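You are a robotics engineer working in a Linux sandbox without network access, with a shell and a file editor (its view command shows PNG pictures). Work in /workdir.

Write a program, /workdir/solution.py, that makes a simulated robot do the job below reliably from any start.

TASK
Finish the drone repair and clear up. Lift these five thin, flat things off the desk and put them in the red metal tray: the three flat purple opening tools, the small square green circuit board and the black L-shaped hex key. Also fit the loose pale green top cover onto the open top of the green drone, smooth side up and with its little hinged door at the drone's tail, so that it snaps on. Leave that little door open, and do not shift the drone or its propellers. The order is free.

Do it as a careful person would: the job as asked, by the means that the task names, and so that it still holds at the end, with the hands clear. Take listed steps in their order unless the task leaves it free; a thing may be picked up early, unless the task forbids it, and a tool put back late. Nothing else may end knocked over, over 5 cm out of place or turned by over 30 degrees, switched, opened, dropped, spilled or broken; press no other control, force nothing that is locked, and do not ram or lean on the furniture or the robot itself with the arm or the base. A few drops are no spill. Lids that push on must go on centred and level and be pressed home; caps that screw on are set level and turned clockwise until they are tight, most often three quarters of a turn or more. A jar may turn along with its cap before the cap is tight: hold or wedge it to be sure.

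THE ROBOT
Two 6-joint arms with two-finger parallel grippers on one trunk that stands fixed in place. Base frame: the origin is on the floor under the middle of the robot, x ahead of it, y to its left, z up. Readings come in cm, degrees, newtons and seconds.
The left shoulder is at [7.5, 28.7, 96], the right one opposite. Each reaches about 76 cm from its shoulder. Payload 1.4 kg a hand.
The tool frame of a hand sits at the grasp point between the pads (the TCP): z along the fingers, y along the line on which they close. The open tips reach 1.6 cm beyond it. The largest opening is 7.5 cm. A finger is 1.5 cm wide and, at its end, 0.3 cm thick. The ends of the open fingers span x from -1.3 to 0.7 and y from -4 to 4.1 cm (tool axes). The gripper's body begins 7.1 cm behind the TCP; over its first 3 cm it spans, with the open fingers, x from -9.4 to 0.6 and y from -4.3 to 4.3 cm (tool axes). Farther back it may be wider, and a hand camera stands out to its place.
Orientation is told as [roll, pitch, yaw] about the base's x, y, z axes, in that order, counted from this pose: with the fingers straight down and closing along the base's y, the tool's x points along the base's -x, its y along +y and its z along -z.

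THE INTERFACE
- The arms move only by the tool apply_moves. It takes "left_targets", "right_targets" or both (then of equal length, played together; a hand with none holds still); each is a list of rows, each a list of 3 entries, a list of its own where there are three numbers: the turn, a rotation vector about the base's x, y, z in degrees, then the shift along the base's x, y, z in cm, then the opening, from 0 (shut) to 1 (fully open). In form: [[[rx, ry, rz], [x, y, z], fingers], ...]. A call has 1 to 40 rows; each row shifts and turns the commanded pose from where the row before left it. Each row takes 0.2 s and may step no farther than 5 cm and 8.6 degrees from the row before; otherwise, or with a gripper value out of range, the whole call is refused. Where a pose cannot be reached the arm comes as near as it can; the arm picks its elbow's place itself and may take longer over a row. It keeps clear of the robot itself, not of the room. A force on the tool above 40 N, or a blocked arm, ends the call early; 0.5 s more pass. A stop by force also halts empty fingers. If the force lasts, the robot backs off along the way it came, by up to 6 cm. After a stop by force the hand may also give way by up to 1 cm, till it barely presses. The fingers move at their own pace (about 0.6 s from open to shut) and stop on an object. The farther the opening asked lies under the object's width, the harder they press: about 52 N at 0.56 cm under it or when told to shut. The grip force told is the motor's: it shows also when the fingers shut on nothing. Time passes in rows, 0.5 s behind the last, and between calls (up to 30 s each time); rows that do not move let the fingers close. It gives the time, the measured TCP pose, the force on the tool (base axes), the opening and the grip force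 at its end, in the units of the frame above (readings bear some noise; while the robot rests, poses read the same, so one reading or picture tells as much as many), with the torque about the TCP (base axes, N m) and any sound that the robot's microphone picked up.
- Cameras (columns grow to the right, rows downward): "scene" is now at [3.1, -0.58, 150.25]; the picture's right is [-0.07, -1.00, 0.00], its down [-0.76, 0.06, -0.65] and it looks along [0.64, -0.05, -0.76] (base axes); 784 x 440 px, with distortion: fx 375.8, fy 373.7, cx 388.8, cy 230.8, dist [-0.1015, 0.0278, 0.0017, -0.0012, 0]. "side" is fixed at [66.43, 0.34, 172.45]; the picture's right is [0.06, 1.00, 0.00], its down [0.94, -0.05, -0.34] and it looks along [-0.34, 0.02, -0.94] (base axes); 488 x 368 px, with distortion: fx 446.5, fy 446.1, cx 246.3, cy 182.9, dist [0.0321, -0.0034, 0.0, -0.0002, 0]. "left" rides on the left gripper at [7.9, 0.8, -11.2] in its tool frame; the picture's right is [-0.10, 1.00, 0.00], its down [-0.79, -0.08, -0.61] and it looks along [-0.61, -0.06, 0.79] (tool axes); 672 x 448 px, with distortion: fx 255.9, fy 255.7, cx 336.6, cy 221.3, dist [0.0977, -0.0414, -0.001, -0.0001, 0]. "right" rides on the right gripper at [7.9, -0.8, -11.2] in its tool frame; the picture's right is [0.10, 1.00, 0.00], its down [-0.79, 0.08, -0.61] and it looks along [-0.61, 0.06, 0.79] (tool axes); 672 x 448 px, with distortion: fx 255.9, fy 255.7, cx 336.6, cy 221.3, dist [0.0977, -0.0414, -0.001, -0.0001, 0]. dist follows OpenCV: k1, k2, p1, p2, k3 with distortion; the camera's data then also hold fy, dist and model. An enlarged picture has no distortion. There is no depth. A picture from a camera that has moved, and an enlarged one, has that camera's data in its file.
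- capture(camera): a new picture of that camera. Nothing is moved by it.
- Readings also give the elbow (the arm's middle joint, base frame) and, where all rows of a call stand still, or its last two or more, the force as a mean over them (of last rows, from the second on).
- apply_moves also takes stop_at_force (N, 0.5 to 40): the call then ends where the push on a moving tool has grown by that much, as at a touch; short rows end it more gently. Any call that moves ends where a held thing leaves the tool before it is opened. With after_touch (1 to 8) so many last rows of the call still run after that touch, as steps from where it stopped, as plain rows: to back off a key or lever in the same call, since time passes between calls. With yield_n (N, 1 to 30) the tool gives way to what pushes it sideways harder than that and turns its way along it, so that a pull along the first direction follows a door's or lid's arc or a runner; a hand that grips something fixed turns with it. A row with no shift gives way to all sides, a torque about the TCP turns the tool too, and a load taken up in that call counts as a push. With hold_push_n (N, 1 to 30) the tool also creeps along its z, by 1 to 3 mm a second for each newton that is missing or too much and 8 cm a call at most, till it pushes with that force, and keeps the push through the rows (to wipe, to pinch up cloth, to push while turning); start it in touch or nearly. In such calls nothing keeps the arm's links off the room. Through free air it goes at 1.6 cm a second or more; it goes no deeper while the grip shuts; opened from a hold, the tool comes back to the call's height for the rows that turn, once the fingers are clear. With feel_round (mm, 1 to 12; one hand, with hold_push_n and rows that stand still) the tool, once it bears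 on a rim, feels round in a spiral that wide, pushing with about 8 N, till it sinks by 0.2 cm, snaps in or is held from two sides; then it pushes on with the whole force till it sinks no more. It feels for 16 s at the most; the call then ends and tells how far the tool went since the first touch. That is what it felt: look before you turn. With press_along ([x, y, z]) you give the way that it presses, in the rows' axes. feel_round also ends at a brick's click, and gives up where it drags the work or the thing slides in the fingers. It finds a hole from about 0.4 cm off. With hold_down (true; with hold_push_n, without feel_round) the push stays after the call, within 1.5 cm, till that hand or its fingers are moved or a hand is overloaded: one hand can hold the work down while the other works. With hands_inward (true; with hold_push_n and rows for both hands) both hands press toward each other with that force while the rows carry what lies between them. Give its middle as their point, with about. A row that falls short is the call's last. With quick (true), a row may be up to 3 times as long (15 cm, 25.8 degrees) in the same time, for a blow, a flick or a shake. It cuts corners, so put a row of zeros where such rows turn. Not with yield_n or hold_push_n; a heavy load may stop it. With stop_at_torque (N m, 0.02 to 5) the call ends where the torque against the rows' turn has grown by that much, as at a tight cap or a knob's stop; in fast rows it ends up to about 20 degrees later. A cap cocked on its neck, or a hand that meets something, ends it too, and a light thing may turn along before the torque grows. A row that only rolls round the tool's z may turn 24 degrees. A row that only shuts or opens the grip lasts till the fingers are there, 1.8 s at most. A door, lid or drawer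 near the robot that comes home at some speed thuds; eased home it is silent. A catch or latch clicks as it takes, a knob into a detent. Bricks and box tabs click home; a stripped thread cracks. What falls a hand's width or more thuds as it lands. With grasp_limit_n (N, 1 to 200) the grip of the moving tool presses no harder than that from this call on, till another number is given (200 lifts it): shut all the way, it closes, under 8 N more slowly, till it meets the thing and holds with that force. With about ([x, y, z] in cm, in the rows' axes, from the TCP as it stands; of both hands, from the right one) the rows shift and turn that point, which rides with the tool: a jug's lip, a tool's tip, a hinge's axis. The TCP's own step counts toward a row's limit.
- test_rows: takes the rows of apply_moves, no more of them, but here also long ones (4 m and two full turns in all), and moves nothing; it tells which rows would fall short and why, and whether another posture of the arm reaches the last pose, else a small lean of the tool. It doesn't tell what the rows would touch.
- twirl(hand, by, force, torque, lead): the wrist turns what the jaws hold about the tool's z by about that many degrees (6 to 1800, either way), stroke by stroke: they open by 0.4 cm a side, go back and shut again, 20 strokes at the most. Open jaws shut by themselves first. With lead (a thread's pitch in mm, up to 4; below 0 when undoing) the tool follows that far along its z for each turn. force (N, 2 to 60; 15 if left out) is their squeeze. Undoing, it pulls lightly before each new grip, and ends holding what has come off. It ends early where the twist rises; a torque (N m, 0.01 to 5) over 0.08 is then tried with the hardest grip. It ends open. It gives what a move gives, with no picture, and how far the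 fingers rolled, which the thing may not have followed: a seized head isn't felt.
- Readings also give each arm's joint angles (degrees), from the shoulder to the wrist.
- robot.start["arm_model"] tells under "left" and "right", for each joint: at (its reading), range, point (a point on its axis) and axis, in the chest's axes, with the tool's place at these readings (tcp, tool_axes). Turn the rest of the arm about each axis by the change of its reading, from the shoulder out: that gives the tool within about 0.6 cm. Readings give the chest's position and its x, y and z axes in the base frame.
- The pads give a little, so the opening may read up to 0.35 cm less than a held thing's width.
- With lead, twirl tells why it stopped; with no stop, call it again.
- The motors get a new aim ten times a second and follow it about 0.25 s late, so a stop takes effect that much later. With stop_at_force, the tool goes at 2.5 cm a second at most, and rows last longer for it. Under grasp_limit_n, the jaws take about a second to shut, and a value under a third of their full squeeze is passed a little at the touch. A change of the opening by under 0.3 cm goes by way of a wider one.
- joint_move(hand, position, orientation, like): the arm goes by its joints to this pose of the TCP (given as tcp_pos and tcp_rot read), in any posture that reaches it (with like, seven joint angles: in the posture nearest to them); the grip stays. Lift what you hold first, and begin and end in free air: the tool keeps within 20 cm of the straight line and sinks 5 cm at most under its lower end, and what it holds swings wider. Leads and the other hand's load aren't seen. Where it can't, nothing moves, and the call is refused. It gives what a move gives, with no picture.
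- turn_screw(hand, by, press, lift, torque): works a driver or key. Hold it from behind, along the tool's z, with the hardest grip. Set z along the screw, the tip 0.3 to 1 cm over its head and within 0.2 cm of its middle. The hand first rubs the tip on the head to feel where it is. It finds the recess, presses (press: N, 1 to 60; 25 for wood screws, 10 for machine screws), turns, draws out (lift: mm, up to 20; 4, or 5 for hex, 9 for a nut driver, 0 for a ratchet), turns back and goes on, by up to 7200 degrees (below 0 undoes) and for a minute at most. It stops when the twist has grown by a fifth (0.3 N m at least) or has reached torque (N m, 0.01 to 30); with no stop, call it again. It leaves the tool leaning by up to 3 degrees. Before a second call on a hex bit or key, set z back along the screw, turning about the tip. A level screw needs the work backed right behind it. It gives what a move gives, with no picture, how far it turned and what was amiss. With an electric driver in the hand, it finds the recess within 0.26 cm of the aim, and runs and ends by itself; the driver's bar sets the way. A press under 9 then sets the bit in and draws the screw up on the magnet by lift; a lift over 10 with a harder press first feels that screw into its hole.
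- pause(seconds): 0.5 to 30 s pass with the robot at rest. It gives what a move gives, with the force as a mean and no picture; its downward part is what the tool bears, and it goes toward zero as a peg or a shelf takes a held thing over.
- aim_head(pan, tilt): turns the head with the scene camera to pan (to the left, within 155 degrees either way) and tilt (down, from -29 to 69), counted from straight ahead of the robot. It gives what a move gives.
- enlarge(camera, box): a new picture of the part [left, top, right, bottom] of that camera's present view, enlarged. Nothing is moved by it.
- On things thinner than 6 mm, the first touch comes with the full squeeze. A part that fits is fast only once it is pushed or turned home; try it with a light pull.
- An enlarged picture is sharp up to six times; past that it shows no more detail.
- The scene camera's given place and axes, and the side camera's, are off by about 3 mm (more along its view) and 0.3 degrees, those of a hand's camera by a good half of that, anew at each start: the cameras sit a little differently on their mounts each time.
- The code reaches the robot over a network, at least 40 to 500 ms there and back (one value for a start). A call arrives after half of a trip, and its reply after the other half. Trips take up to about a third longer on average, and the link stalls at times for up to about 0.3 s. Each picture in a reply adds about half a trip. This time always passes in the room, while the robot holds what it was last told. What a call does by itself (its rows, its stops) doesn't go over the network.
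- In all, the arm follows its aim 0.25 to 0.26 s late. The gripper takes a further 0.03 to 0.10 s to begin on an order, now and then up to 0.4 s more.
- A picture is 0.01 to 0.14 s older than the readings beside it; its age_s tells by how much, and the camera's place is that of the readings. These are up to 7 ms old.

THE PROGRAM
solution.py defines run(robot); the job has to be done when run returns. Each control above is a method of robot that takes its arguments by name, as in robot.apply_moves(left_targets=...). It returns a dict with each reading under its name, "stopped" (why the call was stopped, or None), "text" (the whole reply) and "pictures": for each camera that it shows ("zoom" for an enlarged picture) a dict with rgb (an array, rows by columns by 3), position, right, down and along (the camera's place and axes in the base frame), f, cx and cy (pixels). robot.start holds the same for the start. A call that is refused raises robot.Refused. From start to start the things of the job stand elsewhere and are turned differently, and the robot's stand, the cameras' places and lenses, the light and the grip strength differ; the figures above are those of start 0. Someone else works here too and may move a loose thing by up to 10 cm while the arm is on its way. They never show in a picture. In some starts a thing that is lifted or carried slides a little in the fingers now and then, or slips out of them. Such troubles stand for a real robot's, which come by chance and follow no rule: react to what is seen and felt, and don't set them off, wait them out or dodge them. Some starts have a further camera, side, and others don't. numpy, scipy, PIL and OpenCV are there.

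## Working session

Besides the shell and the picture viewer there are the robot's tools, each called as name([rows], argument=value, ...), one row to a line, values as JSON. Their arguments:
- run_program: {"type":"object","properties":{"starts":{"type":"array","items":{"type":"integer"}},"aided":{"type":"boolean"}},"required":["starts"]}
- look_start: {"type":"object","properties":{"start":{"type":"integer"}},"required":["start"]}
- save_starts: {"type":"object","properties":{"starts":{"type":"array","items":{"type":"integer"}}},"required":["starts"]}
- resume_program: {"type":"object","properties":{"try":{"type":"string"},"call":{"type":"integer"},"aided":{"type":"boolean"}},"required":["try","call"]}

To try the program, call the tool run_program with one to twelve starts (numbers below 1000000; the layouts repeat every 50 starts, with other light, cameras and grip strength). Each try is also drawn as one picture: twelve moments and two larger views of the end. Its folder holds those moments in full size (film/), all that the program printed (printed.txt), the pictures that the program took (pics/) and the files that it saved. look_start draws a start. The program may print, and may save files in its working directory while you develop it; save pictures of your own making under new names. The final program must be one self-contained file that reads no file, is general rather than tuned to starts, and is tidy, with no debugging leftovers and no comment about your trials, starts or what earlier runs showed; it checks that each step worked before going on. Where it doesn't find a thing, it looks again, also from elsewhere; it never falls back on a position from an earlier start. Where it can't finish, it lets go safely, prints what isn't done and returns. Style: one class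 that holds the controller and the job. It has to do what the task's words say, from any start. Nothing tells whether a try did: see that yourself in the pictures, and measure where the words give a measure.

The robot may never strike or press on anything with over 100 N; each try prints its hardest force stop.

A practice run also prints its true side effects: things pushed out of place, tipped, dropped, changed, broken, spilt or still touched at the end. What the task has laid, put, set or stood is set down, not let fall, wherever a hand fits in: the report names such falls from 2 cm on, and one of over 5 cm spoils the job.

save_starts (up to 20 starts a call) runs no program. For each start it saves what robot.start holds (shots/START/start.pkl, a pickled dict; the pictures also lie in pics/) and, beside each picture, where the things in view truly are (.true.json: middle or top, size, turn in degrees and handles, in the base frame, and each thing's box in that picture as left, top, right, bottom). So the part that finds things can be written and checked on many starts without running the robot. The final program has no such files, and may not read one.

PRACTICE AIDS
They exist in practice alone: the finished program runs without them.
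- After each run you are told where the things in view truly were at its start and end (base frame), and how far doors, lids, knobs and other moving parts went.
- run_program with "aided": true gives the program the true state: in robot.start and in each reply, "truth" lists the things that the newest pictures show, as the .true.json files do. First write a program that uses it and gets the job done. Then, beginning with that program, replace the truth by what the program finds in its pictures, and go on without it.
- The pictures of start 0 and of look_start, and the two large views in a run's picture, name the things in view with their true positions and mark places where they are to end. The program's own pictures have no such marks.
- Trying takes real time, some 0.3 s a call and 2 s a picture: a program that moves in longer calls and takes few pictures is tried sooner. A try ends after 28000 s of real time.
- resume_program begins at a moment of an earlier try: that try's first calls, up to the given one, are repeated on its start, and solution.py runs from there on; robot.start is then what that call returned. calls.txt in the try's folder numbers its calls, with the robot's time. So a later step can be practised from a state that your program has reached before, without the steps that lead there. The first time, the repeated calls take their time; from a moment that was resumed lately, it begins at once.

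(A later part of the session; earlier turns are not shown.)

```bash
cd /workdir; cat src/c_shapes.py src/d_things.py
```

```text
# ---------------------------------------------------------------- shapes
# The drone and its cover are described with x toward the nose, y to the left and z above the desk.

DRONE_RIM = [
    [(-6.01, -3.26, 2.7), (-4.48, -3.34, 2.8), (-3.47, -2.32, 3.11), (0.42, -2.35, 3.12)],
    [(2.9, -3.14, 3.36), (4.14, -2.99, 3.51), (5.37, -2.84, 3.51), (6.05, -2.47, 3.5), (6.71, -1.8, 3.55),
     (6.81, -1.14, 3.54), (6.9, 1.0, 3.55), (6.67, 1.94, 3.58), (6.04, 2.64, 3.57), (5.47, 2.96, 3.57),
     (4.18, 3.16, 3.48), (2.93, 3.33, 3.33)],
    [(0.39, 2.6, 3.11), (-1.37, 2.31, 3.11), (-3.38, 2.27, 3.11), (-4.44, 3.33, 2.83), (-5.78, 3.24, 2.74)],
    [(-5.46, 1.92, 3.29), (-5.51, -1.78, 3.31)]]
DRONE_ARMS = [[(2.1, 3.3, 3.1), (4.2, 8.4, 3.5)], [(2.1, -3.3, 3.1), (4.2, -8.4, 3.5)],
              [(-4.7, 3.9, 1.6), (-8.4, 8.8, 1.7)], [(-4.5, -3.9, 1.6), (-8.2, -8.9, 1.7)]]
DRONE_MOTORS = [[(4.35, 8.8, 4.7), (4.4, 9.0, 0.3)], [(4.35, -8.8, 4.7), (4.4, -9.0, 0.3)],
                [(-8.57, 8.95, 2.6), (-8.57, 8.95, 1.7)], [(-8.32, -9.17, 2.6), (-8.32, -9.17, 1.7)]]
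DRONE_BLADES = [[(4.5, 9.2, 5.1), (1.5, 4.8, 5.0)], [(4.7, 8.3, 5.3), (1.1, 4.1, 5.2)],
                [(4.3, -8.6, 5.2), (9.3, -8.0, 5.1)], [(4.9, -9.3, 5.2), (4.8, -14.5, 5.1)],
                [(-8.0, 9.2, 3.1), (-7.6, 3.7, 3.0)], [(-8.7, 8.6, 3.1), (-10.7, 3.9, 3.1)],
                [(-8.4, -9.0, 3.1), (-3.0, -9.6, 3.0)], [(-8.0, -9.9, 3.1), (-9.2, -15.0, 3.0)]]
COVER_EDGE = [
    [(-5.79, -2.05, 0.48), (-4.85, -3.42, 0.1), (-3.74, -3.44, 0.1), (-2.53, -2.34, 0.27), (-1.32, -2.34, 0.21),
     (-0.33, -2.53, 0.2), (0.76, -3.56, 0.14), (2.56, -3.47, 0.06), (4.2, -3.06, 0.12), (5.79, -2.19, 0.25),
     (6.26, -1.0, 0.33), (6.24, 0.69, 0.4), (6.05, 2.3, 0.42), (4.97, 3.15, 0.4), (2.6, 3.48, 0.37),
     (0.8, 3.5, 0.42), (-0.18, 2.54, 0.37)],
    [(-0.01, 3.17, 0.45), (-2.43, 3.23, 0.48), (-3.74, 4.51, 0.49), (-5.25, 4.4, 0.46)]]
COVER_DOOR = [[(-6.01, 2.38, 1.48), (-6.59, 2.55, 1.53), (-8.41, 2.51, 1.67), (-8.65, 2.35, 1.62),
               (-8.49, -1.6, 1.54), (-8.36, -2.11, 1.45), (-6.57, -1.91, 1.38), (-6.13, -1.82, 1.36)]]
TRAY_HALF = np.array([6.15, 4.94])            # to the middle of the rim
TRAY_HEIGHT = 3.35
TRAY_FLOOR = 0.2
TRAY_RIM = [[(a * x, a * y, TRAY_HEIGHT) for x, y in side] for a in (1, -1)
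            for side in (((TRAY_HALF[0], -4), (TRAY_HALF[0], 4)), ((5.2, TRAY_HALF[1]), (-5.2, TRAY_HALF[1])))]


def trace(lines, step=0.25):
    """Points along polylines, and the direction of the line at each."""
    points, directions = [], []
    for line in lines:
        line = np.array(line, float)
        for start, span in zip(line, np.diff(line, axis=0)):
            length = np.linalg.norm(span)
            count = max(1, round(length / step))
            points += [start + span * (i + 0.5) / count for i in range(count)]
            directions += [span / length] * count
    return np.array(points), np.array(directions)


def slab(xs, ys, zs, step=0.5):
    """Points that fill a box."""
    axes = [np.linspace(low, high, 1 + int(np.ceil((high - low) / step))) for low, high in (xs, ys, zs)]
    return np.stack(np.meshgrid(*axes, indexing="ij"), -1).reshape(-1, 3)


def colours(rgb, on_red=False):
    """Masks of the colours that matter, in a picture balanced to the wood. The tray dims them."""
    r, g, b = np.moveaxis(np.log(cv2.GaussianBlur(rgb, (0, 0), 1.0).clip(0) + 5), -1, 0)
    dark = (np.maximum(r, g) < 4.0) & (g - r > -0.4)
    thin = cv2.morphologyEx(b - r, cv2.MORPH_TOPHAT, np.ones((11, 11), np.uint8))
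    return {"steel": (thin > 0.1) & (g < 4.5) & (g - r > -0.7) & (b - g < 0.1),
            "pale": (g - r > 0.02) & (g - r < 0.24) & (b - g < -0.1) & (g > 4.0),
            "green": (g - r > -0.03) & (b - g < -0.02) & (on_red | (g > 3.5)),
            "purple": (r - g > 0.13) & (b - g > 0.1 * (r - g)) & (r > (3.2 if on_red else 3.5)),
            "red": (g - r < -0.55) & (b - g < 0.08) & (r > 3.4),
            "blue": (b - r > 0.3) & (g > r),
            "wood": (np.abs(g - r + 0.2) < 0.1) & (np.abs(b - g + 0.3) < 0.12) & (r > 4.2),
            "grey": dark | (np.abs(g - r) < 0.17) & (np.abs(b - g) < 0.19),
            "dark": dark}


def greenness(rgb):
    return rgb[..., 1] - 0.82 * rgb[..., 0]


def whiteness(rgb):
    return 0.5 * np.ascontiguousarray(rgb[..., 2])


def best_match(top, layers, yaws, radius):
    """The flat pose at which points agree best with colour masks; layers are (colour, points, weight)."""
    height = top.pose[2, 3] - top.lens[0, 0] * top.cell
    half = int(radius / top.cell)
    best = (-np.inf, None)
    for yaw in yaws:
        kernels = {colour: np.zeros((2 * half + 1, 2 * half + 1), np.float32) for colour, _, _ in layers}
        for colour, points, weight in layers:
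            cells = np.round(half - (points @ euler("z", yaw).T)[:, :2] / top.cell).astype(int)
            np.add.at(kernels[colour], (cells[:, 0], cells[:, 1]), weight / len(cells))
        score = sum(cv2.filter2D(top.masks[colour], -1, kernel, borderType=cv2.BORDER_CONSTANT)
                    for colour, kernel in kernels.items())
        _, value, _, pixel = cv2.minMaxLoc(score)
        if value > best[0]:
            best = (value, flat_pose(*to_world(top, [pixel], height)[0, :2], yaw))
    return best


def colour_masks(view, centre, radius, height, shrink=3):
    """Soft colour masks of a part of the desk as seen from above, in cells of shrink mm."""
    fine = patch([view], centre, radius, 0.1, DESK + height)
    seen = cv2.erode(np.uint8(fine.seen), np.ones((3, 3), np.uint8)) > 0
    masks = {colour: cv2.GaussianBlur((mask & seen).astype(np.float32), (0, 0), 0.55 * shrink + 0.3)
             for colour, mask in dict(colours(fine.rgb, view.on_red), seen=seen).items()}
    return SimpleNamespace(lens=fine.lens / [[shrink], [shrink], [1]], dist=fine.dist, pose=fine.pose, cell=0.1 * shrink,
                           masks={colour: mask[::shrink, ::shrink].copy() for colour, mask in masks.items()})


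def better(*fits):
    """Of pairs of a pose and its score, the best."""
    return max(fits, key=lambda fit: fit[1])


def find_line(view, image, points, directions, reach, ridge):
    """Where a ridge or a falling edge crosses each point's normal: pixel, normal in 1/cm, strength."""
    pixels = project(view, points)
    along = project(view, points + 0.05 * directions) - pixels
    along /= np.linalg.norm(along, axis=1, keepdims=True) + 1e-9
    normal = np.c_[-along[:, 1], along[:, 0]]
    scale = view.lens[0, 0] / apply(inverse(view.pose), points)[:, 2:]
    steps = np.arange(-reach - 0.1, reach + 0.105, 0.01)
    across = pixels[:, None] + (normal * scale)[:, None] * steps[:, None]
    profile = np.mean([sample(image, across + (side * along * scale)[:, None]) for side in (-0.06, 0, 0.06)], 0)
    if ridge:
        response = -40 * gaussian_filter1d(profile, 4, order=2, mode="nearest")
    else:
        response = -7.5 * gaussian_filter1d(profile, 3, order=1, mode="nearest")
    response = np.nan_to_num(response)[:, 10:-10]
    peak, strength = response.argmax(1), response.max(1)
    strength[(peak == 0) | (peak == response.shape[1] - 1) | np.isnan(profile).any(1)] = 0
    return pixels + normal * scale * steps[10:-10][peak, None], normal / scale, strength


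def fit_lines(views, lines, feature, ridge, guess, stiffness, reaches=(0.5, 0.3, 0.15, 0.1)):
    """Fit the pose of polylines to the views. Also gives the share of them that the pictures bear out."""
    model, model_directions = trace(lines)
    images = [feature(view.rgb) if view.hidden is None else np.where(view.hidden, np.float32("nan"), feature(view.rgb))
              for view in views]
    step = np.zeros(6)
    for reach in reaches:
        now = nudged(guess, step)
        points, directions = apply(now, model), model_directions @ now[:3, :3].T
        found, expected = [], 0
        for view, image in zip(views, images):
            pixels, normals, strength = find_line(view, image, points, directions, reach, ridge)
            sight = view.pose[:3, 3] - points
            facing = np.sum(np.cross(directions, now[:3, 2]) * sight, 1) / np.linalg.norm(sight, axis=1)
            shown = (ridge | (facing > -0.35)) & ~np.isnan(sample(image, project(view, points)))
            use = shown & (strength > 3)
            found.append((view, model[use], pixels[use], normals[use]))
            expected += shown.sum()

        def misses(trial):
            moved = nudged(guess, trial)
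            return np.concatenate([np.sum((project(view, apply(moved, part)) - pixels) * normals, 1)
                                   for view, part, pixels, normals in found])

        def cost(trial):
            soft = max(0.025, reach / 5)
            miss = misses(trial) / soft
            return np.r_[soft * np.sign(miss) * np.sqrt(np.log1p(miss ** 2)), trial * stiffness]

        step = least_squares(cost, step, max_nfev=15).x
    return nudged(guess, step), np.sum(np.abs(misses(step)) < 0.06) / max(expected, 40)


ON_DESK = np.array([0.01, 0.01, 2, 0.3, 0.3, 0.002])       # stiffness of a fit, per cm and per degree
NEARLY_LEVEL = np.array([0.01, 0.01, 0.1, 0.02, 0.02, 0.002])


def fit_drone(views, guess, stiffness=ON_DESK, **more):
    return fit_lines(views, DRONE_RIM, greenness, True, guess, stiffness, **more)


def fit_cover(views, guess, stiffness=ON_DESK, **more):
    return fit_lines(views, COVER_EDGE + COVER_DOOR, greenness, False, guess, stiffness, **more)


def find_drone(view, centre, radius):
    top = colour_masks(view, centre, radius, 3.0)
    inside = slab((-4.5, 5.5), (-1.5, 1.5), (0, 0))
    beside = np.r_[slab((-2.5, 0), (4.5, 7), (0, 0)), slab((-2.5, 0), (-7, -4.5), (0, 0)), slab((9, 10), (-3, 3), (0, 0))]
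    layers = [("pale", trace(DRONE_RIM + DRONE_ARMS)[0], 1), ("pale", np.r_[inside, beside], -1),
              ("dark", inside, 0.4)]
    guess = best_match(top, layers, range(0, 360, 4), 13)[1]
    return better(*[fit_drone([view], guess @ flat_pose(0, 0, yaw, 0)) for yaw in (0, -3, 3, 180)])


def arms_shown(view, drone):
    """The share of the drone's arms in view that are seen where its pose puts them."""
    pixels = project(view, apply(drone, trace(DRONE_ARMS, 0.1)[0]))
    pale = sample(np.where(view.hidden, np.float32("nan"), np.float32(colours(view.rgb)["green"])), pixels)
    return np.nansum(pale) / max(np.isfinite(pale).sum(), 30)


def find_cover(view, centre, radius, height=0.0):
    top = colour_masks(view, centre, radius, height + 0.5)
    points, directions = trace(COVER_EDGE + COVER_DOOR)
    outward = np.cross(directions, (0, 0, 1))
    layers = [("pale", np.r_[points - 0.4 * outward, slab((-7, 5), (-1.5, 1.5), (0, 0))], 1),
              ("pale", points + 0.6 * outward, -1)]
    score, guess = best_match(top, layers, range(0, 360, 5), 11)
    found, share = fit_cover([view], raised(guess, height))
    return found, share * (score > 0.5)


def fit_tray(view, guess):
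    return fit_lines([view], TRAY_RIM, whiteness, True, guess, ON_DESK, (0.9, 0.5, 0.2, 0.1))


def find_tray(view, centre, radius):
    top = colour_masks(view, centre, radius, TRAY_HEIGHT)
    rim = trace(TRAY_RIM)[0]
    layers = [("red", np.r_[rim * 0.88, slab((-5, 5), (-4, 4), (0, 0), 1.0)], 1), ("red", rim, -0.6),
              ("red", rim * 1.6, -0.3)]
    score, guess = best_match(top, layers, range(0, 180, 4), 13)
    found, share = fit_tray(view, guess)
    if share < 0.8:                                        # shadows along its walls can pass for the rim
        found, share = better(*[fit_tray(view, pose((x, y, 0)) @ guess) for x in (-2.4, -1.2, 0, 1.2, 2.4) for y in (-1.2, 0, 1.2)])
    return found, share * (score > 0.3)


# ---------------------------------------------------------------- the flat things
# Each has a colour, the outline of that colour, any further part, how skewed a pinch it bears,
# and places to pinch it: x, y, the direction square to the pinch, and the width there.

def flat_thing(colour, height, outline, pinches, skew=0, blade=()):
    corners = np.array(outline, np.float32)
    grid = slab((-6, 6), (-4, 4), (0, 0), 0.1)
    depth = np.array([cv2.pointPolygonTest(corners, (float(x), float(y)), True) for x, y, _ in grid])
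    steel = slab(*blade, (0, 0), 0.3) if blade else np.zeros((0, 3))
    return SimpleNamespace(colour=colour, height=height, pinches=pinches, skew=skew, blade=steel,
                           inside=grid[(depth > 0.04) & (depth < 0.55)][::3], around=grid[np.abs(depth + 0.35) < 0.1][::3],
                           body=np.r_[trace([np.c_[np.r_[corners, corners[:1]], np.zeros(len(corners) + 1)]], 0.5)[0],
                                      np.c_[corners, np.zeros(len(corners))], grid[depth > 0.6][::53], steel[::2]])


THINGS = {
    "hex key": flat_thing("steel", 0.5, [(4.75, 3.35), (4.25, 3.35), (4.25, 0.7), (3.8, 0.25), (-4.75, 0.25), (-4.75, -0.25),
                                   (4.05, -0.25), (4.75, 0.45)],
                          [(1.0, 0, 0, 0.5), (-0.4, 0, 0, 0.5), (2.0, 0, 0, 0.5)], skew=9),
    "wedge": flat_thing("purple", 0.4, [(4.25, 0.27), (-1.8, 0.82), (-3.0, 0.75), (-4.27, 0.43), (-4.15, -1.02), (4.3, -0.27)],
                        [(-2.5, 0, 0, 1.65), (-2.0, 0, 0, 1.65), (-2.9, -0.05, 0, 1.65)], skew=3),
    "pry tool": flat_thing("purple", 0.4, [(4.35, 0), (3.7, 0.38), (-3.7, 0.38), (-4.35, 0), (-3.7, -0.38), (3.7, -0.38)],
                           [(0, 0, 0, 0.75), (1.3, 0, 0, 0.75), (-1.3, 0, 0, 0.75)]),
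    "case opener": flat_thing("purple", 0.4, [(3.2, 1.07), (-0.85, 1.07), (-0.85, -1.07), (3.55, -1.07)],
                              [(0.6, 0, 0, 2.15), (1.6, 0, 0, 2.15)], skew=3, blade=((-3.6, -1.0), (-0.6, 0.6))),
    "board": flat_thing("green", 0.3, [(2.4, 2.2), (-2.4, 2.2), (-2.4, -2.2), (2.4, -2.2)],
                        [(0, 0, 0, 4.4), (0, 0, 90, 4.8)]),
}
THINGS["cover"] = SimpleNamespace(height=1.3, skew=0, pinches=[(-1.52, 0.4, 0, 5.4)],
                                  body=np.r_[trace(COVER_EDGE + COVER_DOOR, 0.5)[0], slab((-6, 5), (-1.5, 1.5), (1, 1), 0.8)])
OVER = pose(turn=np.diag([1.0, -1.0, -1.0]))               # turns a flat thing on its back


def on_desk(place):
    return place[2, 3] < DESK + 1.5


def laid_flat(place, height):
    return flat_pose(*place[:2, 3], yaw_of(place), height) @ (OVER if place[2, 2] < 0 else np.eye(4))


def thing_layers(name):
    thing = THINGS[name]
    layers = [(thing.colour, thing.inside, 1.0), (thing.colour, thing.around, -1.0)]
    if len(thing.blade):
        return [(colour, points, 0.85 * weight) for colour, points, weight in layers] + [("grey", thing.blade, 0.15)]
    if name == "hex key":                                  # its short arm tells it from tweezers and cables
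        return [(colour, points[part], 0.5 * weight) for colour, points, weight in layers
                for part in (points[:, 1] > 0.8, points[:, 1] <= 0.8)]
    return layers


def fit_thing(name, view, guess, visible=0.3):
    """Refine the pose of a thing. Also gives how well it matches (1 at best), if such a share is visible."""
    if name == "cover":
        return fit_cover([view], guess, NEARLY_LEVEL)
    height = guess[2, 3] - DESK + 0.3
    top, layers = colour_masks(view, guess[:3, 3], 8, height, 1), thing_layers(name)

    def placed(step):
        return nudged(guess, np.r_[step[:2], 0, 0, 0, 10 * step[2]])

    def misfit(step):
        total = weights = 0
        for colour, points, weight in layers:
            pixels = project(top, apply(raised(placed(step), 0.3), points))
            total += weight * np.nan_to_num(sample(top.masks[colour], pixels)).mean()
            weights += abs(weight) * np.nan_to_num(sample(top.masks["seen"], pixels)).mean() / 2
        return -total / max(weights, visible) + 0.01 * np.sum(step ** 2)

    fit = minimize(misfit, np.zeros(3), method="Nelder-Mead",
                   options={"initial_simplex": np.r_[np.zeros((1, 3)), 0.25 * np.eye(3)], "xatol": 0.01})
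    return placed(fit.x), -fit.fun


def find_thing(name, view, centre, radius, height=0.0):
    """Search for a thing; a flat one may lie either way up."""
    if name == "cover":
        return find_cover(view, centre, radius, height)
    top = colour_masks(view, centre, radius, height + 0.3, 2)
    symmetric = name in ("board", "pry tool")
    fits = []
    for side in (np.eye(4),) if symmetric else (np.eye(4), OVER):
        layers = [(colour, apply(side, points), weight) for colour, points, weight in thing_layers(name)]
        guess = best_match(top, layers, range(0, 180 if symmetric else 360, 6), 6.5)[1]
        fits.append(fit_thing(name, view, raised(guess, height) @ side, 0.8))
    return better(*fits)
```

```bash
cd /workdir; cat src/e_arm.py src/f_plan.py
```

```text
# ---------------------------------------------------------------- arms

LEAST_BEND = 52                                            # of the elbow; a straighter arm is unsteady


def make_arm(start, hand):
    model, chest = start["arm_model"][hand], np.array(start["chest position"])
    axes = np.array(model["axis"], float)
    used = np.linalg.norm(axes, axis=1) > 0.5
    tool = Rotation.from_matrix(np.array(model["tool_axes"]).T).as_matrix()
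    ranges = np.array(model["range"], float)[used]
    ranges[2, 0] = LEAST_BEND - 12
    return SimpleNamespace(used=used, at=np.array(model["at"])[used], range=ranges,
                           points=np.array(model["point"])[used] + chest, tool=pose(model["tcp"] + chest, tool),
                           axes=axes[used] / np.linalg.norm(axes[used], axis=1, keepdims=True))


def forward(arm, joints):
    """Tool poses for rows of joint angles, and each joint's axis and a point on it."""
    joints = np.atleast_2d(joints)
    frame, axes, points = np.tile(np.eye(4), (len(joints), 1, 1)), [], []
    for angles, at, axis, point in zip(joints.T, arm.at, arm.axes, arm.points):
        axes.append(frame[:, :3, :3] @ axis)
        points.append(frame[:, :3, :3] @ point + frame[:, :3, 3])
        link = np.tile(np.eye(4), (len(joints), 1, 1))
        link[:, :3, :3] = Rotation.from_rotvec((angles - at)[:, None] * axis, degrees=True).as_matrix()
        link[:, :3, 3] = point - link[:, :3, :3] @ point
        frame = frame @ link
    return frame @ arm.tool, np.stack(axes, 1), np.stack(points, 1)


def solve(arm, goals, near=None, margin=3.0, lever=20):
    """Joint angles for tool poses, and which of them are within reach. Turns count as arcs of the lever."""
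    goals = np.reshape(goals, (-1, 4, 4))
    low, high = (arm.range + (margin, -margin)).T
    if near is None:
        bearing = np.degrees(np.arctan2(goals[:, 1, 3] - arm.points[0, 1], goals[:, 0, 3] - arm.points[0, 0]))
        yaw = np.degrees(np.arctan2(-goals[:, 0, 1], goals[:, 1, 1]))
        joints = np.tile([0, 45, 75, 50, 90, 0.0], (len(goals), 1))
        joints[:, 0] = arm.axes[0, 2] * bearing
        joints[:, 5] = np.clip(-arm.axes[0, 2] * wrap(yaw - bearing), -110, 110)
    else:
        joints = near + np.zeros((len(goals), 6))
    misses, busy = np.full(len(goals), np.inf), np.arange(len(goals))
    for count in range(30):
        tools, axes, points = forward(arm, joints[busy])
        turn = Rotation.from_matrix(goals[busy, :3, :3] @ tools[:, :3, :3].transpose(0, 2, 1)).as_rotvec()
        error = np.c_[goals[busy, :3, 3] - tools[:, :3, 3], lever * turn]
        rates = np.concatenate([np.cross(axes, tools[:, None, :3, 3] - points), lever * axes], 2)
        for _ in range(2):                                 # the second time without joints that stand at a stop
            step = np.linalg.solve(rates @ rates.transpose(0, 2, 1) + np.eye(6), rates @ error[..., None])[..., 0]
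            rates[np.where(step > 0, joints[busy] >= high, joints[busy] <= low)] = 0
        joints[busy] = np.clip(joints[busy] + np.degrees(step).clip(-20, 20), low, high)
        miss = np.linalg.norm(error, axis=1)
        gaining = (miss > 0.003) & ((count < 6) | (miss < 0.97 * misses[busy]))
        misses[busy] = miss
        busy = busy[gaining]
        if not len(busy):
            break
    return joints, misses < 0.05


def calibrated(arm, sightings):
    """The arm with its joints' zeros set to fit pairs of read angles and true tool poses."""
    joints = np.array([angles for angles, _ in sightings])
    truth = np.array([tool for _, tool in sightings])

    def misses(offsets):
        tools = forward(arm, joints + offsets)[0]
        turns = turn_vector(truth[:, :3, :3] @ tools[:, :3, :3].transpose(0, 2, 1))
        return np.r_[(truth - tools)[:, :3, 3].ravel(), 0.3 * turns.ravel(), 0.2 * offsets]

    return changed(arm, at=arm.at - least_squares(misses, np.zeros(6)).x)


def route(arm, start, goal, pace):
    """Joint angles that take the tool along a straight line at about so many cm a row, leaning it if need be."""
    end = solve(arm, goal, margin=0.5)[0][0]
    first = forward(arm, start)[0][0]
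    step = difference(goal, first)
    count = int(np.ceil(max(np.linalg.norm(step[:3]) / pace, np.abs(end - start).max() / 6))) + 1
    shares = np.sin(np.r_[0.3, 1:count + 1][:, None] / count * np.pi / 2)
    joints = start + shares * (end - start)
    tools = forward(arm, joints)[0]
    tools[:, :3, 3] = first[:3, 3] + shares * step[:3]
    joints = solve(arm, tools, joints, 0.5, 6)[0]
    if np.linalg.norm((forward(arm, joints)[0] - tools)[:, :3, 3], axis=1).max() > 1:
        raise RuntimeError("the way leads out of the arm's reach")
    return joints

# ---------------------------------------------------------------- the gripper and the room it has

FULL_OPENING = 7.5
TIP = 1.6                                                  # from the TCP to the ends of the fingers
MARGINS = (0.1, 0.25, 0.45, 0.7, 1.1)                      # the grades in which room is measured
RELIEF_CELL = 0.1
DESK_FACE = 1.0                                            # how much of the desk's front face the map shows
WRIST = np.r_[slab((-9.4, 0.6), (-5.5, 5.5), (-7.1, -7.1), 1.5), slab((6.2, 9.6), (-3, 3), (-9.9, -9.9), 1.5),
              slab((11, 11), (-3, 3), (-11.7, -11.7), 1.5)]


def finger_points(shut, opening, swell=0.0):
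    """What the finger on the tool's +y sweeps between two openings."""
    slices = []
    for up in (-swell, 0.4, 0.9, 1.5, 2.1, 2.8, 3.5, 4.3, 5.2, 6.2, 7.4, 8.7):
        outside = opening / 2 + np.interp(up, (0, 2.5, 4.5, 6.8), (0.3, 0.7, 1.5, 2.6))
        slices.append(slab((-0.5 - up - swell, 0.6 + swell), (shut / 2 - swell, outside + swell), (TIP - up, TIP - up),
                           0.45 + up / 8))
    return np.vstack(slices)


def gripper_points(shut, opening):
    finger = finger_points(shut, opening)
    return np.r_[finger, finger * (1, -1, 1), WRIST]


def gripper_solids(tool, opening):
    """Convex parts of the gripper, a little swollen, as its camera sees them."""
    finger = finger_points(opening, opening, 0.2)
    parts = [finger[finger[:, 2] > -2], finger[finger[:, 2] < -1]]
    parts += [part * (1, -1, 1) for part in parts] + [slab((-9.4, 1.2), (-6, 6), (-13, -6.8), 3)]
    return [apply(tool, part) for part in parts]


def tool_pose(point, heading, tilt=0.0, skew=0.0):
    """The tool with its fingertips at a point: tilted about the pinch, camera side down, and skewed across it."""
    turn = euler("ZYX", (heading, -tilt, skew)) @ DOWN
    return pose(point - turn @ (np.clip(tilt / 30, -0.45, 0.45), 0, TIP), turn)


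def cells_of(points):
    """Row and column of points in a relief."""
    cells = np.round((MAP_CORNER - points[..., :2]) / RELIEF_CELL).astype(int)
    return cells[..., 0].clip(0, MAP_SHAPE[0] // 2 - 1), cells[..., 1].clip(0, MAP_SHAPE[1] // 2 - 1)


def disc(radius):
    return cv2.getStructuringElement(cv2.MORPH_ELLIPSE, (2 * round(radius / RELIEF_CELL) + 1,) * 2)


def relief_of(points, radius):
    """A map of heights above the desk, from the points that stand there."""
    relief = np.zeros((MAP_SHAPE[0] // 2, MAP_SHAPE[1] // 2), np.float32)
    cells, reach = cells_of(points), round(radius / RELIEF_CELL)
    np.maximum.at(relief, cells, points[:, 2] - DESK)
    box = tuple(slice(max(0, index.min() - reach), index.max() + reach + 1) for index in cells)
    relief[box] = cv2.dilate(relief[box], disc(radius))
    return relief


def drone_relief(drone, body=True):
    blades = np.array(DRONE_BLADES)
    middles = blades + np.diff(blades, axis=1) * [[0.1], [-0.25]]
    parts = [(trace(blades, 0.1)[0], 0.4, 0.2), (trace(middles, 0.1)[0], 0.75, 0.2),
             (trace(DRONE_MOTORS, 0.1)[0], 1.0, 0.6), (trace(DRONE_ARMS, 0.1)[0], 0.6, 0.4)]
    if body:
        parts += [(trace(DRONE_RIM, 0.1)[0], 0.5, 0.1), (slab((-5.8, 6.2), (-1.5, 1.5), (4, 4)), 1.2, 1.0)]
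    return np.max([relief_of(apply(raised(drone, above), points), radius) for points, radius, above in parts], 0)


def tray_walls(tray):
    x, y = TRAY_HALF
    spans = [((-x, x), (side * y,) * 2) for side in (-1, 1)] + [((side * x,) * 2, (-y, y)) for side in (-1, 1)]
    return [apply(tray, np.r_[slab(xs, ys, (0.3, 0.3), 0.1), slab(xs, ys, (TRAY_HEIGHT,) * 2, 0.1)]) for xs, ys in spans]


def inside_tray(view, tray):
    """The view with all blanked out but the inside of the tray."""
    opening = hiding(changed(view, hidden=None), [apply(tray, slab((-6, 6), (-4.8, 4.8), (TRAY_HEIGHT,) * 2, 2))])
    return changed(view, hidden=view.hidden | (1 - opening.hidden), on_red=True)


def outside_tray(view, tray):
    return hiding(view, [apply(tray, slab((-6.4, 6.4), (-5.2, 5.2), (0, TRAY_HEIGHT), 4))])


def in_tray(tray, points):
    return (np.abs(apply(inverse(tray), points)[..., :2]) < TRAY_HALF).all(-1)


def study_desk(chart):
    """The x of the desk's front edge, and a relief of the large things that stand at the back."""
    masks = colours(chart.rgb[::2, ::2])
    edge = MAP_CORNER[0] - RELIEF_CELL * np.flatnonzero(masks["wood"][:, 60:-60].mean(1) > 0.4).max() + DESK_FACE
    relief = np.zeros(masks["wood"].shape, np.float32)
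    for colour, height in (("blue", 0.6), ("grey", 2.6)):
        solid = cv2.morphologyEx(masks[colour].astype(np.uint8), cv2.MORPH_CLOSE, disc(0.3))
        relief[cv2.morphologyEx(solid, cv2.MORPH_OPEN, disc(3.0)) > 0] = height
    relief[cells_of(np.array([edge + 3, 0]))[0]:] = 0
    return edge, relief


def ceilings(relief, margins=MARGINS):
    """For each margin, the heights that a point must stay above to keep it."""
    grown = [cv2.dilate(relief, disc(margin)) for margin in margins]
    return [np.where(heights > 0, DESK + heights + margin, -np.inf) for heights, margin in zip(grown, margins)]


def carried(poses, points):
    poses = np.asarray(poses)
    return points @ poses[:, :3, :3].transpose(0, 2, 1) + poses[:, None, :3, 3]


def room(levels, poses, points):
    """For each pose, the widest margin that its points keep; 0 where they would touch."""
    places = carried(poses, points)
    cells = cells_of(places)
    return np.max([margin * (places[..., 2] > level[cells]).all(1) for margin, level in zip(MARGINS, levels)], 0)


def tightness(margin):
    return np.where(margin > 0, 0.5 / np.maximum(margin, 0.1), np.inf)


# ---------------------------------------------------------------- planning

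HOVER = 4.8                                                # height for looking and for carrying
TILTS = (-15, 0, 10, 20, 30)


def heading_of(place, direction):
    along = place[:3, :3] @ euler("z", direction)[:, 0]
    return np.degrees(np.arctan2(along[1], along[0]))


def within_reach(arm, tools):
    """Which poses the arm reaches, and can also rise from."""
    joints, good = solve(arm, tools)
    if good.any():
        joints, risen = solve(arm, raised(tools[good], HOVER), joints[good])
        good[good] = risen & (joints[:, 2] > LEAST_BEND)
    return good


def over(arm, point):
    """The most upright pose in which an arm reaches a point with its fingertips."""
    bearing = np.degrees(np.arctan2(*(point - arm.points[0])[1::-1]))
    tools = np.array([tool_pose(point, bearing, tilt) for tilt in (0, 10, 20, 30, 40)])
    return tools[np.r_[within_reach(arm, tools)[:-1], True].argmax()]


def repeats(hold, tried):
    return sum(distance(hold, earlier) < 0.7 for earlier in tried)


def pinch_options(name, place, arm, levels, edge, tried):
    """Ways to pinch a thing where it lies, the best first; holds that were tried before come later."""
    thing, options = THINGS[name], []
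    pinches = [(0.2 * rank, pinch, 0) for rank, pinch in enumerate(thing.pinches)]
    if thing.pinches[0][3] < 1:                            # the closing fingers can swing a rod into line
        pinches += [(2.0, thing.pinches[0], swing) for swing in (45, -45)]
    for effort, (x, y, direction, width), swing in pinches:
        point = np.r_[apply(place, (x, y, 0))[:2], max(place[2, 3], DESK)]
        swung = pose(point, euler("z", swing)) @ pose(-point) @ place
        if swing and not room(levels, [swung], thing.body)[0]:
            continue
        skews = {0} if swing else {0, thing.skew, -thing.skew}
        ways = list(product(heading_of(swung, direction) + np.array([0, 180]), TILTS, skews))
        lead = (thing.height / 4, 0, 0)                    # the fingers widen away from the camera
        tools = np.array([tool_pose(point - euler("z", way[0]) @ lead, *way) for way in ways])
        reached = within_reach(arm, tools)
        for slack in (1.8, 1.1):
            opening = width + slack + 2.2 * bool(swing)
            tips = carried(tools, np.array([(0, side * opening / 2, TIP) for side in (-1, 1)]))
            overhang = np.clip(edge + 0.5 - tips[..., 0], 0, 1)
            overhang[tips[..., 2] > tips[:, ::-1, 2] + 0.1] *= 0.3     # the higher finger cannot catch on the edge
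            costs = (effort + 0.9 / slack + tightness(room(levels, tools, gripper_points(width, opening)))
                     + 6 * overhang.sum(1) + [(tilt / 25) ** 2 + 0.8 * bool(skew) for _, tilt, skew in ways])
            options += [SimpleNamespace(cost=cost + repeats(inverse(tool) @ swung, tried), tool=tool,
                                        hold=inverse(tool) @ swung, width=width, opening=opening, shift=None)
                        for cost, tool, good in zip(costs, tools, reached) if good and cost < 8]
    return sorted(options, key=lambda option: option.cost)


def slide_options(name, place, arm, relief, edge, tried):
    """Ways to draw a thing into the open with the fingertips pressed on it, the best first."""
    thing, levels = THINGS[name], ceilings(relief)
    gaps = RELIEF_CELL * cv2.distanceTransform(np.uint8(relief == 0), cv2.DIST_L2, 5)
    body = apply(place, thing.body)
    x, y, direction, width = thing.pinches[0]
    point = apply(place, (x, y, 0)) + (0, 0, thing.height)
    shifts = [euler("z", angle) @ (length, 0, 0) for angle in range(0, 360, 20) for length in (2.5, 4, 6, 9)]

    def trouble(shift):
        crowding = [np.mean(np.exp(-gaps[cells_of(body + share * shift)] / 0.6)) for share in (0, 0.2, 0.4, 0.7, 1)]
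        end = body + shift
        return (30 * max(crowding) + 10 * np.mean(crowding) + max(0, 3.5 - gaps[cells_of(end)].min())
                + 0.5 * max(0, np.linalg.norm((point + shift - arm.points[0])[:2]) - 45)
                + 2 * max(0, edge + 1.5 - end[:, 0].min()) + 0.1 * np.linalg.norm(shift))

    ways = list(product(range(0, 360, 30), (*TILTS, 40)))
    tools = np.array([tool_pose(point, heading_of(place, direction) + turn, tilt) for turn, tilt in ways])
    apart = [turn in (90, 270) or turn in (0, 180) and width > 2.5 for turn, _ in ways]
    openings = np.where(apart, 1.5 if width > 2.5 else 2.2, 0.3)   # tips apart along the thing keep it from turning
    awkward = [(tilt / 25) ** 2 + 2 * repeats(inverse(tool) @ place, tried) for tool, (_, tilt) in zip(tools, ways)]
    awkward = np.where(within_reach(arm, tools), awkward + (openings < 1), np.inf)
    for shift in sorted(shifts, key=trouble)[:16]:
        costs = np.where(within_reach(arm, pose(shift) @ tools), awkward, np.inf)
        for opening in set(openings):
            chosen, points = openings == opening, gripper_points(opening, opening)
            costs[chosen] += tightness(np.min([room(levels, pose(share * shift) @ tools[chosen], points)
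                                               for share in (0, 0.3, 0.6, 1)], 0))
        if costs.min() < 8:
            tool = tools[costs.argmin()]
            yield SimpleNamespace(tool=tool, hold=inverse(tool) @ place, opening=openings[costs.argmin()], shift=shift)


def berths_in(tray, arm, headings=range(0, 360, 15), step=1.0):
    """The poses with the fingertips on the tray's floor that the arm reaches."""
    points = apply(tray, slab((-3.5, 3.5), (-2.5, 2.5), (TRAY_FLOOR, TRAY_FLOOR), step))
    upright = np.array([tool_pose(np.zeros(3), heading, tilt) for heading in headings for tilt in (*TILTS, 40)])
    tools = np.concatenate([pose(point) @ upright for point in points])
    return tools[within_reach(arm, tools)]


def best_berth(name, hold, berths, costs, tray, levels, pile):
    """The cost and the tool pose at which to let go of a thing that is held in a given way."""
    points = np.r_[apply(hold, THINGS[name].body), [(0, 0, TIP)]]
    places = carried(berths, points)
    below = pile[cells_of(places)]
    lifts = (DESK + TRAY_FLOOR + below - places[..., 2]).max(1)
    lean = np.degrees(np.arccos(np.abs((berths @ hold)[:, 2, 2]).clip(0, 1)))
    tools = berths.copy()
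    tools[:, 2, 3] += lifts
    costs = costs + tightness(room(levels, tools, points)) + (lean / 15) ** 2 + 3 * below.mean(1) + below.max(1)
    costs[(lean > 24) | ~in_tray(tray, places).all(1)] = np.inf
    return (costs.min(), tools[costs.argmin()]) if len(costs) else (np.inf, None)
```

```bash
cd /workdir; ls runs | tail -30; for d in runs/025* runs/028*; do echo == $d; grep -E "cover|seated|down" $d/log.txt | grep -vE "stock" | cut -c1-130 | head -14; done
```

```text
022_start1
022_start12
022_start13
022_start14
022_start15
022_start4
023_start12
023_start16
023_start17
023_start18
023_start19
023_start21
024_start12
025_start12
025_start16
025_start17
025_start19
025_start3
025_start5
025_start7
025_start9
026_start7
027_start17
027_start19
027_start3
027_start9
028_start17
028_start19
028_start67
028_start9
== runs/025_start12
 376 L37 plan cover left SLIDE 47.05 36.48 76.30 h-87 t-0 s0 by [2.   3.46 0.  ]
 384 L38 spot cover 0.83 [46.66 34.88 74.85 | -0.4 0.0 -87.9]
 393 L39 spot cover 0.87 [46.66 34.88 74.87 | -0.4 -0.3 -87.8]
 406 L40 spot cover 0.89 [48.58 37.77 74.87 | 0.0 -0.4 -88.4]
 406 L40 plan cover left 48.94 39.23 75.22 h-88 t30 s0 op7.2 cost 2.4/4.6 -> 39.49 19.48 78.46 h-4 t32 s-2
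 410 L41 spot cover 0.87 [48.57 37.73 74.89 | -0.6 -0.2 -88.3]
 419 L42 spot cover 0.74 [48.55 37.88 74.98 | -0.4 -1.0 -88.5]
 427 L42 touch cover [48.87 40.18 76.51 | 179.8 29.9 91.3]
 429 L42 shut cover 5.25 [48.84 40.21 76.50 | 179.9 30.0 91.6]
 429 L43 hold cover 0.76 [-0.04 0.02 0.23 | -0.8 -3.9 -0.5]
 433 L44 hold cover 0.75 [0.01 -0.07 0.02 | -0.0 -0.4 -0.6]
 442 L45 hold cover 0.69 [0.00 0.07 0.03 | 0.4 -0.1 0.8]
 450 L46 hold cover 0.74 [0.05 -0.08 0.02 | -0.2 -0.3 -0.7]
 465 L47 seated 0.78 False [-0.02 0.05 0.00 | -0.1 2.2 0.1]
== runs/025_start16
 296 L38 plan cover left SLIDE 42.65 31.92 76.30 h-88 t-0 s0 by [-1.04  5.91  0.  ]
 303 L39 spot cover 0.89 [42.30 30.41 75.01 | -0.1 -0.1 -88.1]
 309 L40 spot cover 0.88 [42.30 30.41 75.02 | -0.2 -0.3 -88.0]
 323 L41 spot cover 0.85 [42.57 36.56 75.05 | -0.4 -0.2 -90.3]
 323 L41 plan cover left 42.98 38.01 75.27 h-90 t30 s-0 op7.2 cost 2.4/6.4 -> 40.60 12.67 78.48 h-60 t32 s-1
 326 L42 spot cover 0.84 [42.57 36.58 75.02 | -0.7 -0.3 -90.3]
 331 L43 spot cover 0.73 [42.56 36.73 75.07 | -0.2 -1.0 -90.4]
 337 L43 touch cover [43.04 39.07 77.07 | 179.6 29.8 90.0]
 339 L43 shut cover 5.27 [43.14 39.08 77.10 | 179.6 30.4 90.2]
 339 L44 hold cover 0.67 [-0.10 -0.29 0.12 | -2.0 -4.2 0.0]
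 342 L45 hold cover 0.71 [0.06 -0.01 0.11 | 0.5 -1.2 -0.0]
 348 L46 hold cover 0.71 [0.02 -0.05 -0.03 | -0.6 0.2 -0.5]
 354 L47 hold cover 0.50 [-0.03 0.06 0.22 | -0.6 -2.8 0.5]
 365 L48 seated 0.63 False [-0.08 0.15 0.11 | -1.1 0.7 1.7]
== runs/025_start17
 350 L30 plan cover left SLIDE 47.77 26.45 76.29 h-88 t-0 s0 by [3.  5.2 0. ]
 357 L31 spot cover 0.91 [47.39 24.91 74.91 | -0.2 0.0 -88.1]
 366 L32 spot cover 0.85 [47.40 24.91 74.93 | -0.4 -0.3 -88.0]
 382 L33 spot cover 0.87 [50.04 29.68 74.95 | -0.2 -0.3 -88.5]
 382 L33 plan cover left 50.40 31.14 75.22 h-89 t30 s0 op7.2 cost 2.4/6.4 -> 39.78 9.71 78.46 h-82 t32 s-2
 386 L34 spot cover 0.85 [50.03 29.67 74.95 | -0.6 -0.2 -88.6]
 395 L35 spot cover 0.73 [50.01 29.84 75.03 | -0.2 -0.9 -88.7]
 403 L35 touch cover [50.37 32.10 76.63 | 179.8 30.2 91.3]
 406 L35 shut cover 5.29 [50.48 32.02 76.64 | 179.8 30.4 91.4]
 406 L36 hold cover 0.72 [0.21 -0.09 0.19 | -0.2 -3.2 -0.4]
 409 L37 hold cover 0.71 [0.02 -0.02 0.01 | 0.2 -0.3 -0.5]
 416 L38 hold cover 0.73 [0.02 -0.03 0.04 | 0.0 -0.1 -0.2]
 424 L39 hold cover 0.75 [-0.01 -0.02 0.02 | 0.3 -0.3 -0.1]
 441 L40 seated 0.78 False [-0.18 0.38 -0.13 | 0.6 -1.5 1.5]
== runs/025_start19
 302 L39 plan cover left 42.71 26.88 75.22 h-88 t30 s-0 op7.2 cost 2.4/6.4 -> 45.42 12.14 78.43 h-1 t32 s-1
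 308 L40 spot cover 0.94 [42.33 25.36 74.93 | -0.6 -0.1 -88.0]
 316 L41 spot cover 0.65 [42.32 25.50 75.06 | -1.6 -1.5 -88.3]
 323 L41 touch cover [42.72 27.80 76.44 | 179.9 30.4 92.0]
 325 L41 shut cover 5.28 [42.65 27.74 76.41 | -179.8 30.8 92.5]
 325 L42 hold cover 0.72 [-0.15 -0.23 -0.03 | -0.9 -3.0 -0.7]
 328 L43 hold cover 0.70 [0.03 0.03 0.15 | -0.7 -2.3 -0.0]
 335 L44 hold cover 0.77 [0.03 -0.03 0.15 | 0.6 -1.4 -0.0]
 341 L45 hold cover 0.72 [-0.00 -0.03 -0.03 | -0.5 -0.0 -0.5]
 352 L46 seated 0.72 False [-0.02 0.14 0.04 | -0.5 1.4 1.8]
 363 L46 down False [ 0.   -0.   -0.02]
 364 L46 down False [ 0.02 -0.05 -0.15]
 365 L46 down False [ 0.05 -0.03 -0.23]
 366 L46 down False [ 0.12  0.02 -0.32]
== runs/025_start3
 326 L40 plan cover left 42.69 32.22 75.23 h-88 t30 s0 op7.2 cost 2.4/6.4 -> 41.89 11.82 78.50 h-12 t32 s-3
 332 L41 spot cover 0.93 [42.31 30.72 74.96 | -0.5 -0.3 -88.2]
 338 L42 spot cover 0.69 [42.30 30.87 75.10 | -1.7 -1.7 -88.6]
 345 L42 touch cover [42.79 33.21 76.60 | 179.6 29.9 91.2]
 347 L42 shut cover 5.34 [42.69 33.15 76.56 | -180.0 30.3 91.8]
 347 L43 hold cover 0.69 [-0.66 -0.07 -0.05 | -0.3 -0.2 -2.3]
 350 L44 hold cover 0.71 [-0.14 -0.11 0.02 | 0.7 -0.7 -0.2]
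 358 L45 hold cover 0.65 [-0.03 0.04 0.03 | 0.3 0.0 0.0]
 364 L46 hold cover 0.72 [0.18 0.05 0.20 | -0.4 -2.3 0.4]
 378 L47 seated 0.67 False [0.17 -0.14 -0.01 | 1.4 1.6 -0.3]
 387 L47 down False [ 0.05 -0.01 -0.03]
 388 L47 down False [ 0.07 -0.03 -0.19]
 389 L47 down False [ 0.11 -0.   -0.48]
 390 L47 down False [ 0.13 -0.03 -0.65]
== runs/025_start5
 339 L41 plan cover left 47.59 31.08 75.00 h92 t-0 s0 op7.2 cost 1.0/5.0 -> 43.83 14.34 78.14 h-99 t-2 s1
 347 L42 spot cover 0.89 [47.21 29.88 74.92 | -0.6 0.7 -88.0]
 354 L43 spot cover 0.85 [47.22 29.87 74.92 | -0.3 0.2 -88.0]
 358 L43 touch cover [47.38 30.92 76.47 | 179.8 -0.0 -88.0]
 360 L43 shut cover 5.46 [47.39 30.91 76.48 | 179.8 -0.2 -88.1]
 360 L44 hold cover 0.86 [-0.03 0.11 -0.24 | -1.2 -0.2 0.3]
 363 L45 hold cover 0.87 [0.01 0.01 0.02 | -0.3 -0.0 0.0]
 374 L46 hold cover 0.84 [0.02 0.02 -0.01 | -0.5 -0.4 0.1]
 380 L47 hold cover 0.82 [-0.02 0.04 0.01 | 0.2 -0.0 0.1]
 386 L47 down False [ 0.   -0.02 -0.  ]
 387 L47 down False [-0.01 -0.03 -0.09]
 388 L47 down True [ 0.   -0.13 -0.12]
 396 L48 seated 0.65 True [0.07 -0.03 0.08 | -1.5 -0.9 0.3]
== runs/025_start7
 321 L32 plan cover left SLIDE 47.10 31.10 76.30 h93 t-0 s0 by [4.5  7.79 0.  ]
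 330 L33 spot cover 0.89 [46.71 29.62 74.78 | -0.3 0.5 -87.7]
 337 L34 spot cover 0.78 [46.71 29.63 74.80 | -0.0 0.1 -87.7]
 350 L35 spot cover 0.94 [48.54 36.40 74.80 | -0.0 -0.0 -121.8]
 350 L35 plan cover left 49.51 37.20 75.00 h58 t-0 s0 op7.2 cost 1.0/5.0 -> 42.84 12.29 78.25 h20 t-3 s1
 355 L36 spot cover 0.91 [48.63 36.41 74.73 | 0.4 -0.1 -121.8]
 362 L37 spot cover 0.89 [48.63 36.41 74.80 | -0.3 -0.0 -121.7]
 368 L37 touch cover [49.27 37.14 76.79 | 180.0 -0.2 -121.7]
 370 L37 shut cover 5.43 [49.31 37.15 76.79 | -179.9 -0.4 -121.8]
 370 L38 hold cover 0.87 [0.02 -0.07 0.00 | -1.0 -0.5 0.4]
 373 L39 hold cover 0.84 [0.02 0.03 -0.04 | -0.6 -0.7 0.1]
 379 L40 hold cover 0.80 [-0.02 -0.04 0.00 | 0.3 0.2 0.1]
 385 L41 hold cover 0.82 [0.01 0.01 0.04 | 0.4 0.3 -0.2]
 390 L41 down False [ 0.07 -0.11 -0.2 ]
== runs/025_start9
 303 L35 plan cover left SLIDE 52.65 32.03 76.30 h-88 t-0 s0 by [-4.5   7.79  0.  ]
 310 L36 spot cover 0.90 [52.28 30.50 74.97 | -0.2 -0.1 -87.9]
 316 L37 spot cover 0.86 [52.28 30.51 74.98 | -0.4 -0.3 -87.8]
 331 L38 spot cover 0.88 [49.63 38.05 74.98 | -0.0 -0.0 -90.4]
 331 L38 plan cover left 50.04 39.50 75.22 h-90 t30 s0 op7.2 cost 2.4/6.4 -> 50.51 15.82 78.50 h-73 t32 s-2
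 336 L39 spot cover 0.87 [49.62 38.05 75.00 | -0.7 -0.2 -90.4]
 343 L40 spot cover 0.68 [49.60 38.24 75.07 | -0.0 -0.8 -90.5]
 350 L40 touch cover [50.35 40.55 76.80 | 179.2 29.8 89.2]
 352 L40 shut cover 5.30 [50.22 40.53 76.80 | 179.8 29.9 89.7]
 352 L41 hold cover 0.65 [-0.09 -0.16 0.02 | 0.1 -1.7 -0.7]
 355 L42 hold cover 0.68 [0.17 -0.04 0.14 | -1.6 -1.7 -1.1]
 361 L43 hold cover 0.72 [-0.01 0.01 -0.01 | -0.0 -0.2 0.0]
 368 L44 hold cover 0.69 [0.07 0.02 0.11 | 1.3 -1.0 0.4]
 380 L45 seated 0.74 False [-0.09 0.05 0.15 | 1.0 1.6 1.0]
== runs/028_start17
  43 L02 plan cover left SLIDE 47.77 26.46 76.29 h-88 t-0 s0 by [3.  5.2 0. ]
  50 L03 spot cover 0.90 [47.39 24.91 74.92 | -0.3 -0.2 -88.1]
  60 L04 spot cover 0.90 [47.40 24.92 74.95 | -0.2 -0.3 -88.0]
  74 L05 spot cover 0.90 [50.22 29.37 74.93 | -0.1 -0.6 -88.9]
  74 L05 plan cover left 50.59 30.83 75.22 h-89 t30 s0 op7.2 cost 2.4/6.4 -> 39.79 9.71 78.48 h-82 t31 s-2
  79 L06 spot cover 0.85 [50.20 29.37 74.95 | -0.6 -0.2 -89.0]
  86 L07 spot cover 0.72 [50.19 29.54 75.02 | -0.1 -0.9 -89.0]
  94 L07 touch cover [50.53 31.79 76.71 | 179.9 30.0 91.2]
  96 L07 shut cover 5.29 [50.56 31.76 76.70 | 179.8 30.3 91.1]
  96 L08 hold cover 0.69 [0.22 -0.10 0.27 | -1.2 -3.0 -1.2]
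 100 L09 hold cover 0.68 [0.05 -0.04 0.02 | 0.7 -0.5 0.2]
 107 L10 hold cover 0.71 [-0.06 -0.07 -0.04 | -0.8 0.8 -0.4]
 115 L11 hold cover 0.69 [0.07 0.05 0.11 | 0.7 -1.0 -0.1]
 126 L11 down False [-0.08  0.06 -0.03]
== runs/028_start19
  39 L02 plan cover left 42.71 26.89 75.22 h-88 t30 s0 op7.2 cost 2.4/6.4 -> 45.43 12.16 78.43 h-1 t32 s-2
  45 L03 spot cover 0.92 [42.33 25.39 74.95 | -0.7 -0.2 -87.9]
  54 L04 spot cover 0.68 [42.31 25.51 75.06 | -1.3 -1.5 -88.3]
  61 L04 touch cover [42.85 27.84 76.48 | -179.9 30.5 92.2]
  63 L04 shut cover 5.29 [42.86 27.75 76.49 | -179.9 30.9 92.5]
  63 L05 hold cover 0.72 [-0.46 -0.23 -0.06 | -0.9 -1.9 -2.4]
  66 L06 hold cover 0.69 [0.05 0.01 0.00 | 0.2 0.1 0.0]
  75 L07 hold cover 0.68 [-0.05 0.00 0.00 | -0.2 -0.0 0.0]
  79 L08 hold cover 0.69 [0.02 -0.02 0.05 | 0.3 -0.1 -0.3]
  88 L08 down False [ 0.   -0.01 -0.02]
  89 L08 down False [ 0.08  0.08 -0.02]
  90 L08 down False [ 0.1  -0.01 -0.09]
  91 L08 down False [ 0.05 -0.05 -0.01]
  93 L08 down False [ 0.13 -0.15  0.  ]
== runs/028_start67
  39 L02 plan cover left SLIDE 47.25 26.68 76.29 h-87 t-0 s0 by [3.  5.2 0. ]
  46 L03 spot cover 0.90 [46.85 25.10 74.85 | -0.0 -0.2 -88.0]
  52 L04 spot cover 0.88 [46.85 25.09 74.88 | -0.3 -0.6 -87.9]
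  67 L05 spot cover 0.88 [49.76 29.81 74.83 | -0.4 -0.5 -89.1]
  67 L05 plan cover left 50.14 31.27 75.22 h-89 t30 s0 op7.2 cost 2.4/4.6 -> 39.39 9.93 78.54 h-82 t32 s-2
  71 L06 spot cover 0.84 [49.76 29.79 74.90 | -0.6 -0.3 -89.1]
  77 L07 spot cover 0.73 [49.73 29.98 74.99 | 0.2 -0.8 -89.2]
  81 L07 touch cover [50.21 32.21 76.68 | 179.7 30.1 90.9]
  83 L07 shut cover 5.27 [50.15 32.18 76.68 | 179.8 30.6 91.1]
  83 L08 hold cover 0.73 [0.23 -0.08 0.39 | -0.2 -2.9 -0.9]
  86 L09 hold cover 0.75 [0.06 -0.07 0.06 | -0.2 -0.8 -0.9]
  92 L10 hold cover 0.70 [0.02 0.04 0.00 | 0.5 0.1 0.3]
  98 L11 hold cover 0.67 [-0.05 -0.01 0.01 | 0.1 0.0 -0.0]
 105 L11 down False [ 0.14 -0.03 -0.08]
== runs/028_start9
  34 L02 plan cover left SLIDE 52.64 32.03 76.30 h-88 t-0 s0 by [-4.5   7.79  0.  ]
  41 L03 spot cover 0.87 [52.27 30.50 74.97 | -0.3 -0.1 -87.8]
  49 L04 spot cover 0.89 [52.28 30.51 75.00 | -0.4 -0.4 -87.8]
  64 L05 spot cover 0.90 [49.31 38.14 74.99 | -0.1 -0.0 -90.1]
  64 L05 plan cover left 49.72 39.59 75.22 h-90 t30 s0 op7.2 cost 2.4/6.4 -> 50.49 15.83 78.53 h-73 t32 s-2
  68 L06 spot cover 0.86 [49.30 38.13 74.99 | -0.6 -0.2 -90.2]
  76 L07 spot cover 0.73 [49.29 38.33 75.07 | -0.1 -0.9 -90.2]
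  83 L07 touch cover [49.55 40.47 76.64 | -179.9 30.3 90.0]
  85 L07 shut cover 5.26 [49.71 40.39 76.64 | 179.9 30.3 90.1]
  85 L08 hold cover 0.77 [0.14 -0.10 0.09 | -1.0 -4.6 0.5]
  88 L09 hold cover 0.72 [0.01 -0.10 0.04 | -0.2 -0.4 -0.8]
  94 L10 hold cover 0.76 [0.01 0.05 -0.01 | 0.3 -0.1 0.1]
  99 L11 hold cover 0.78 [0.02 -0.04 -0.00 | -0.0 -0.0 -0.3]
 107 L11 down False [ 0.05 -0.02 -0.02]
```

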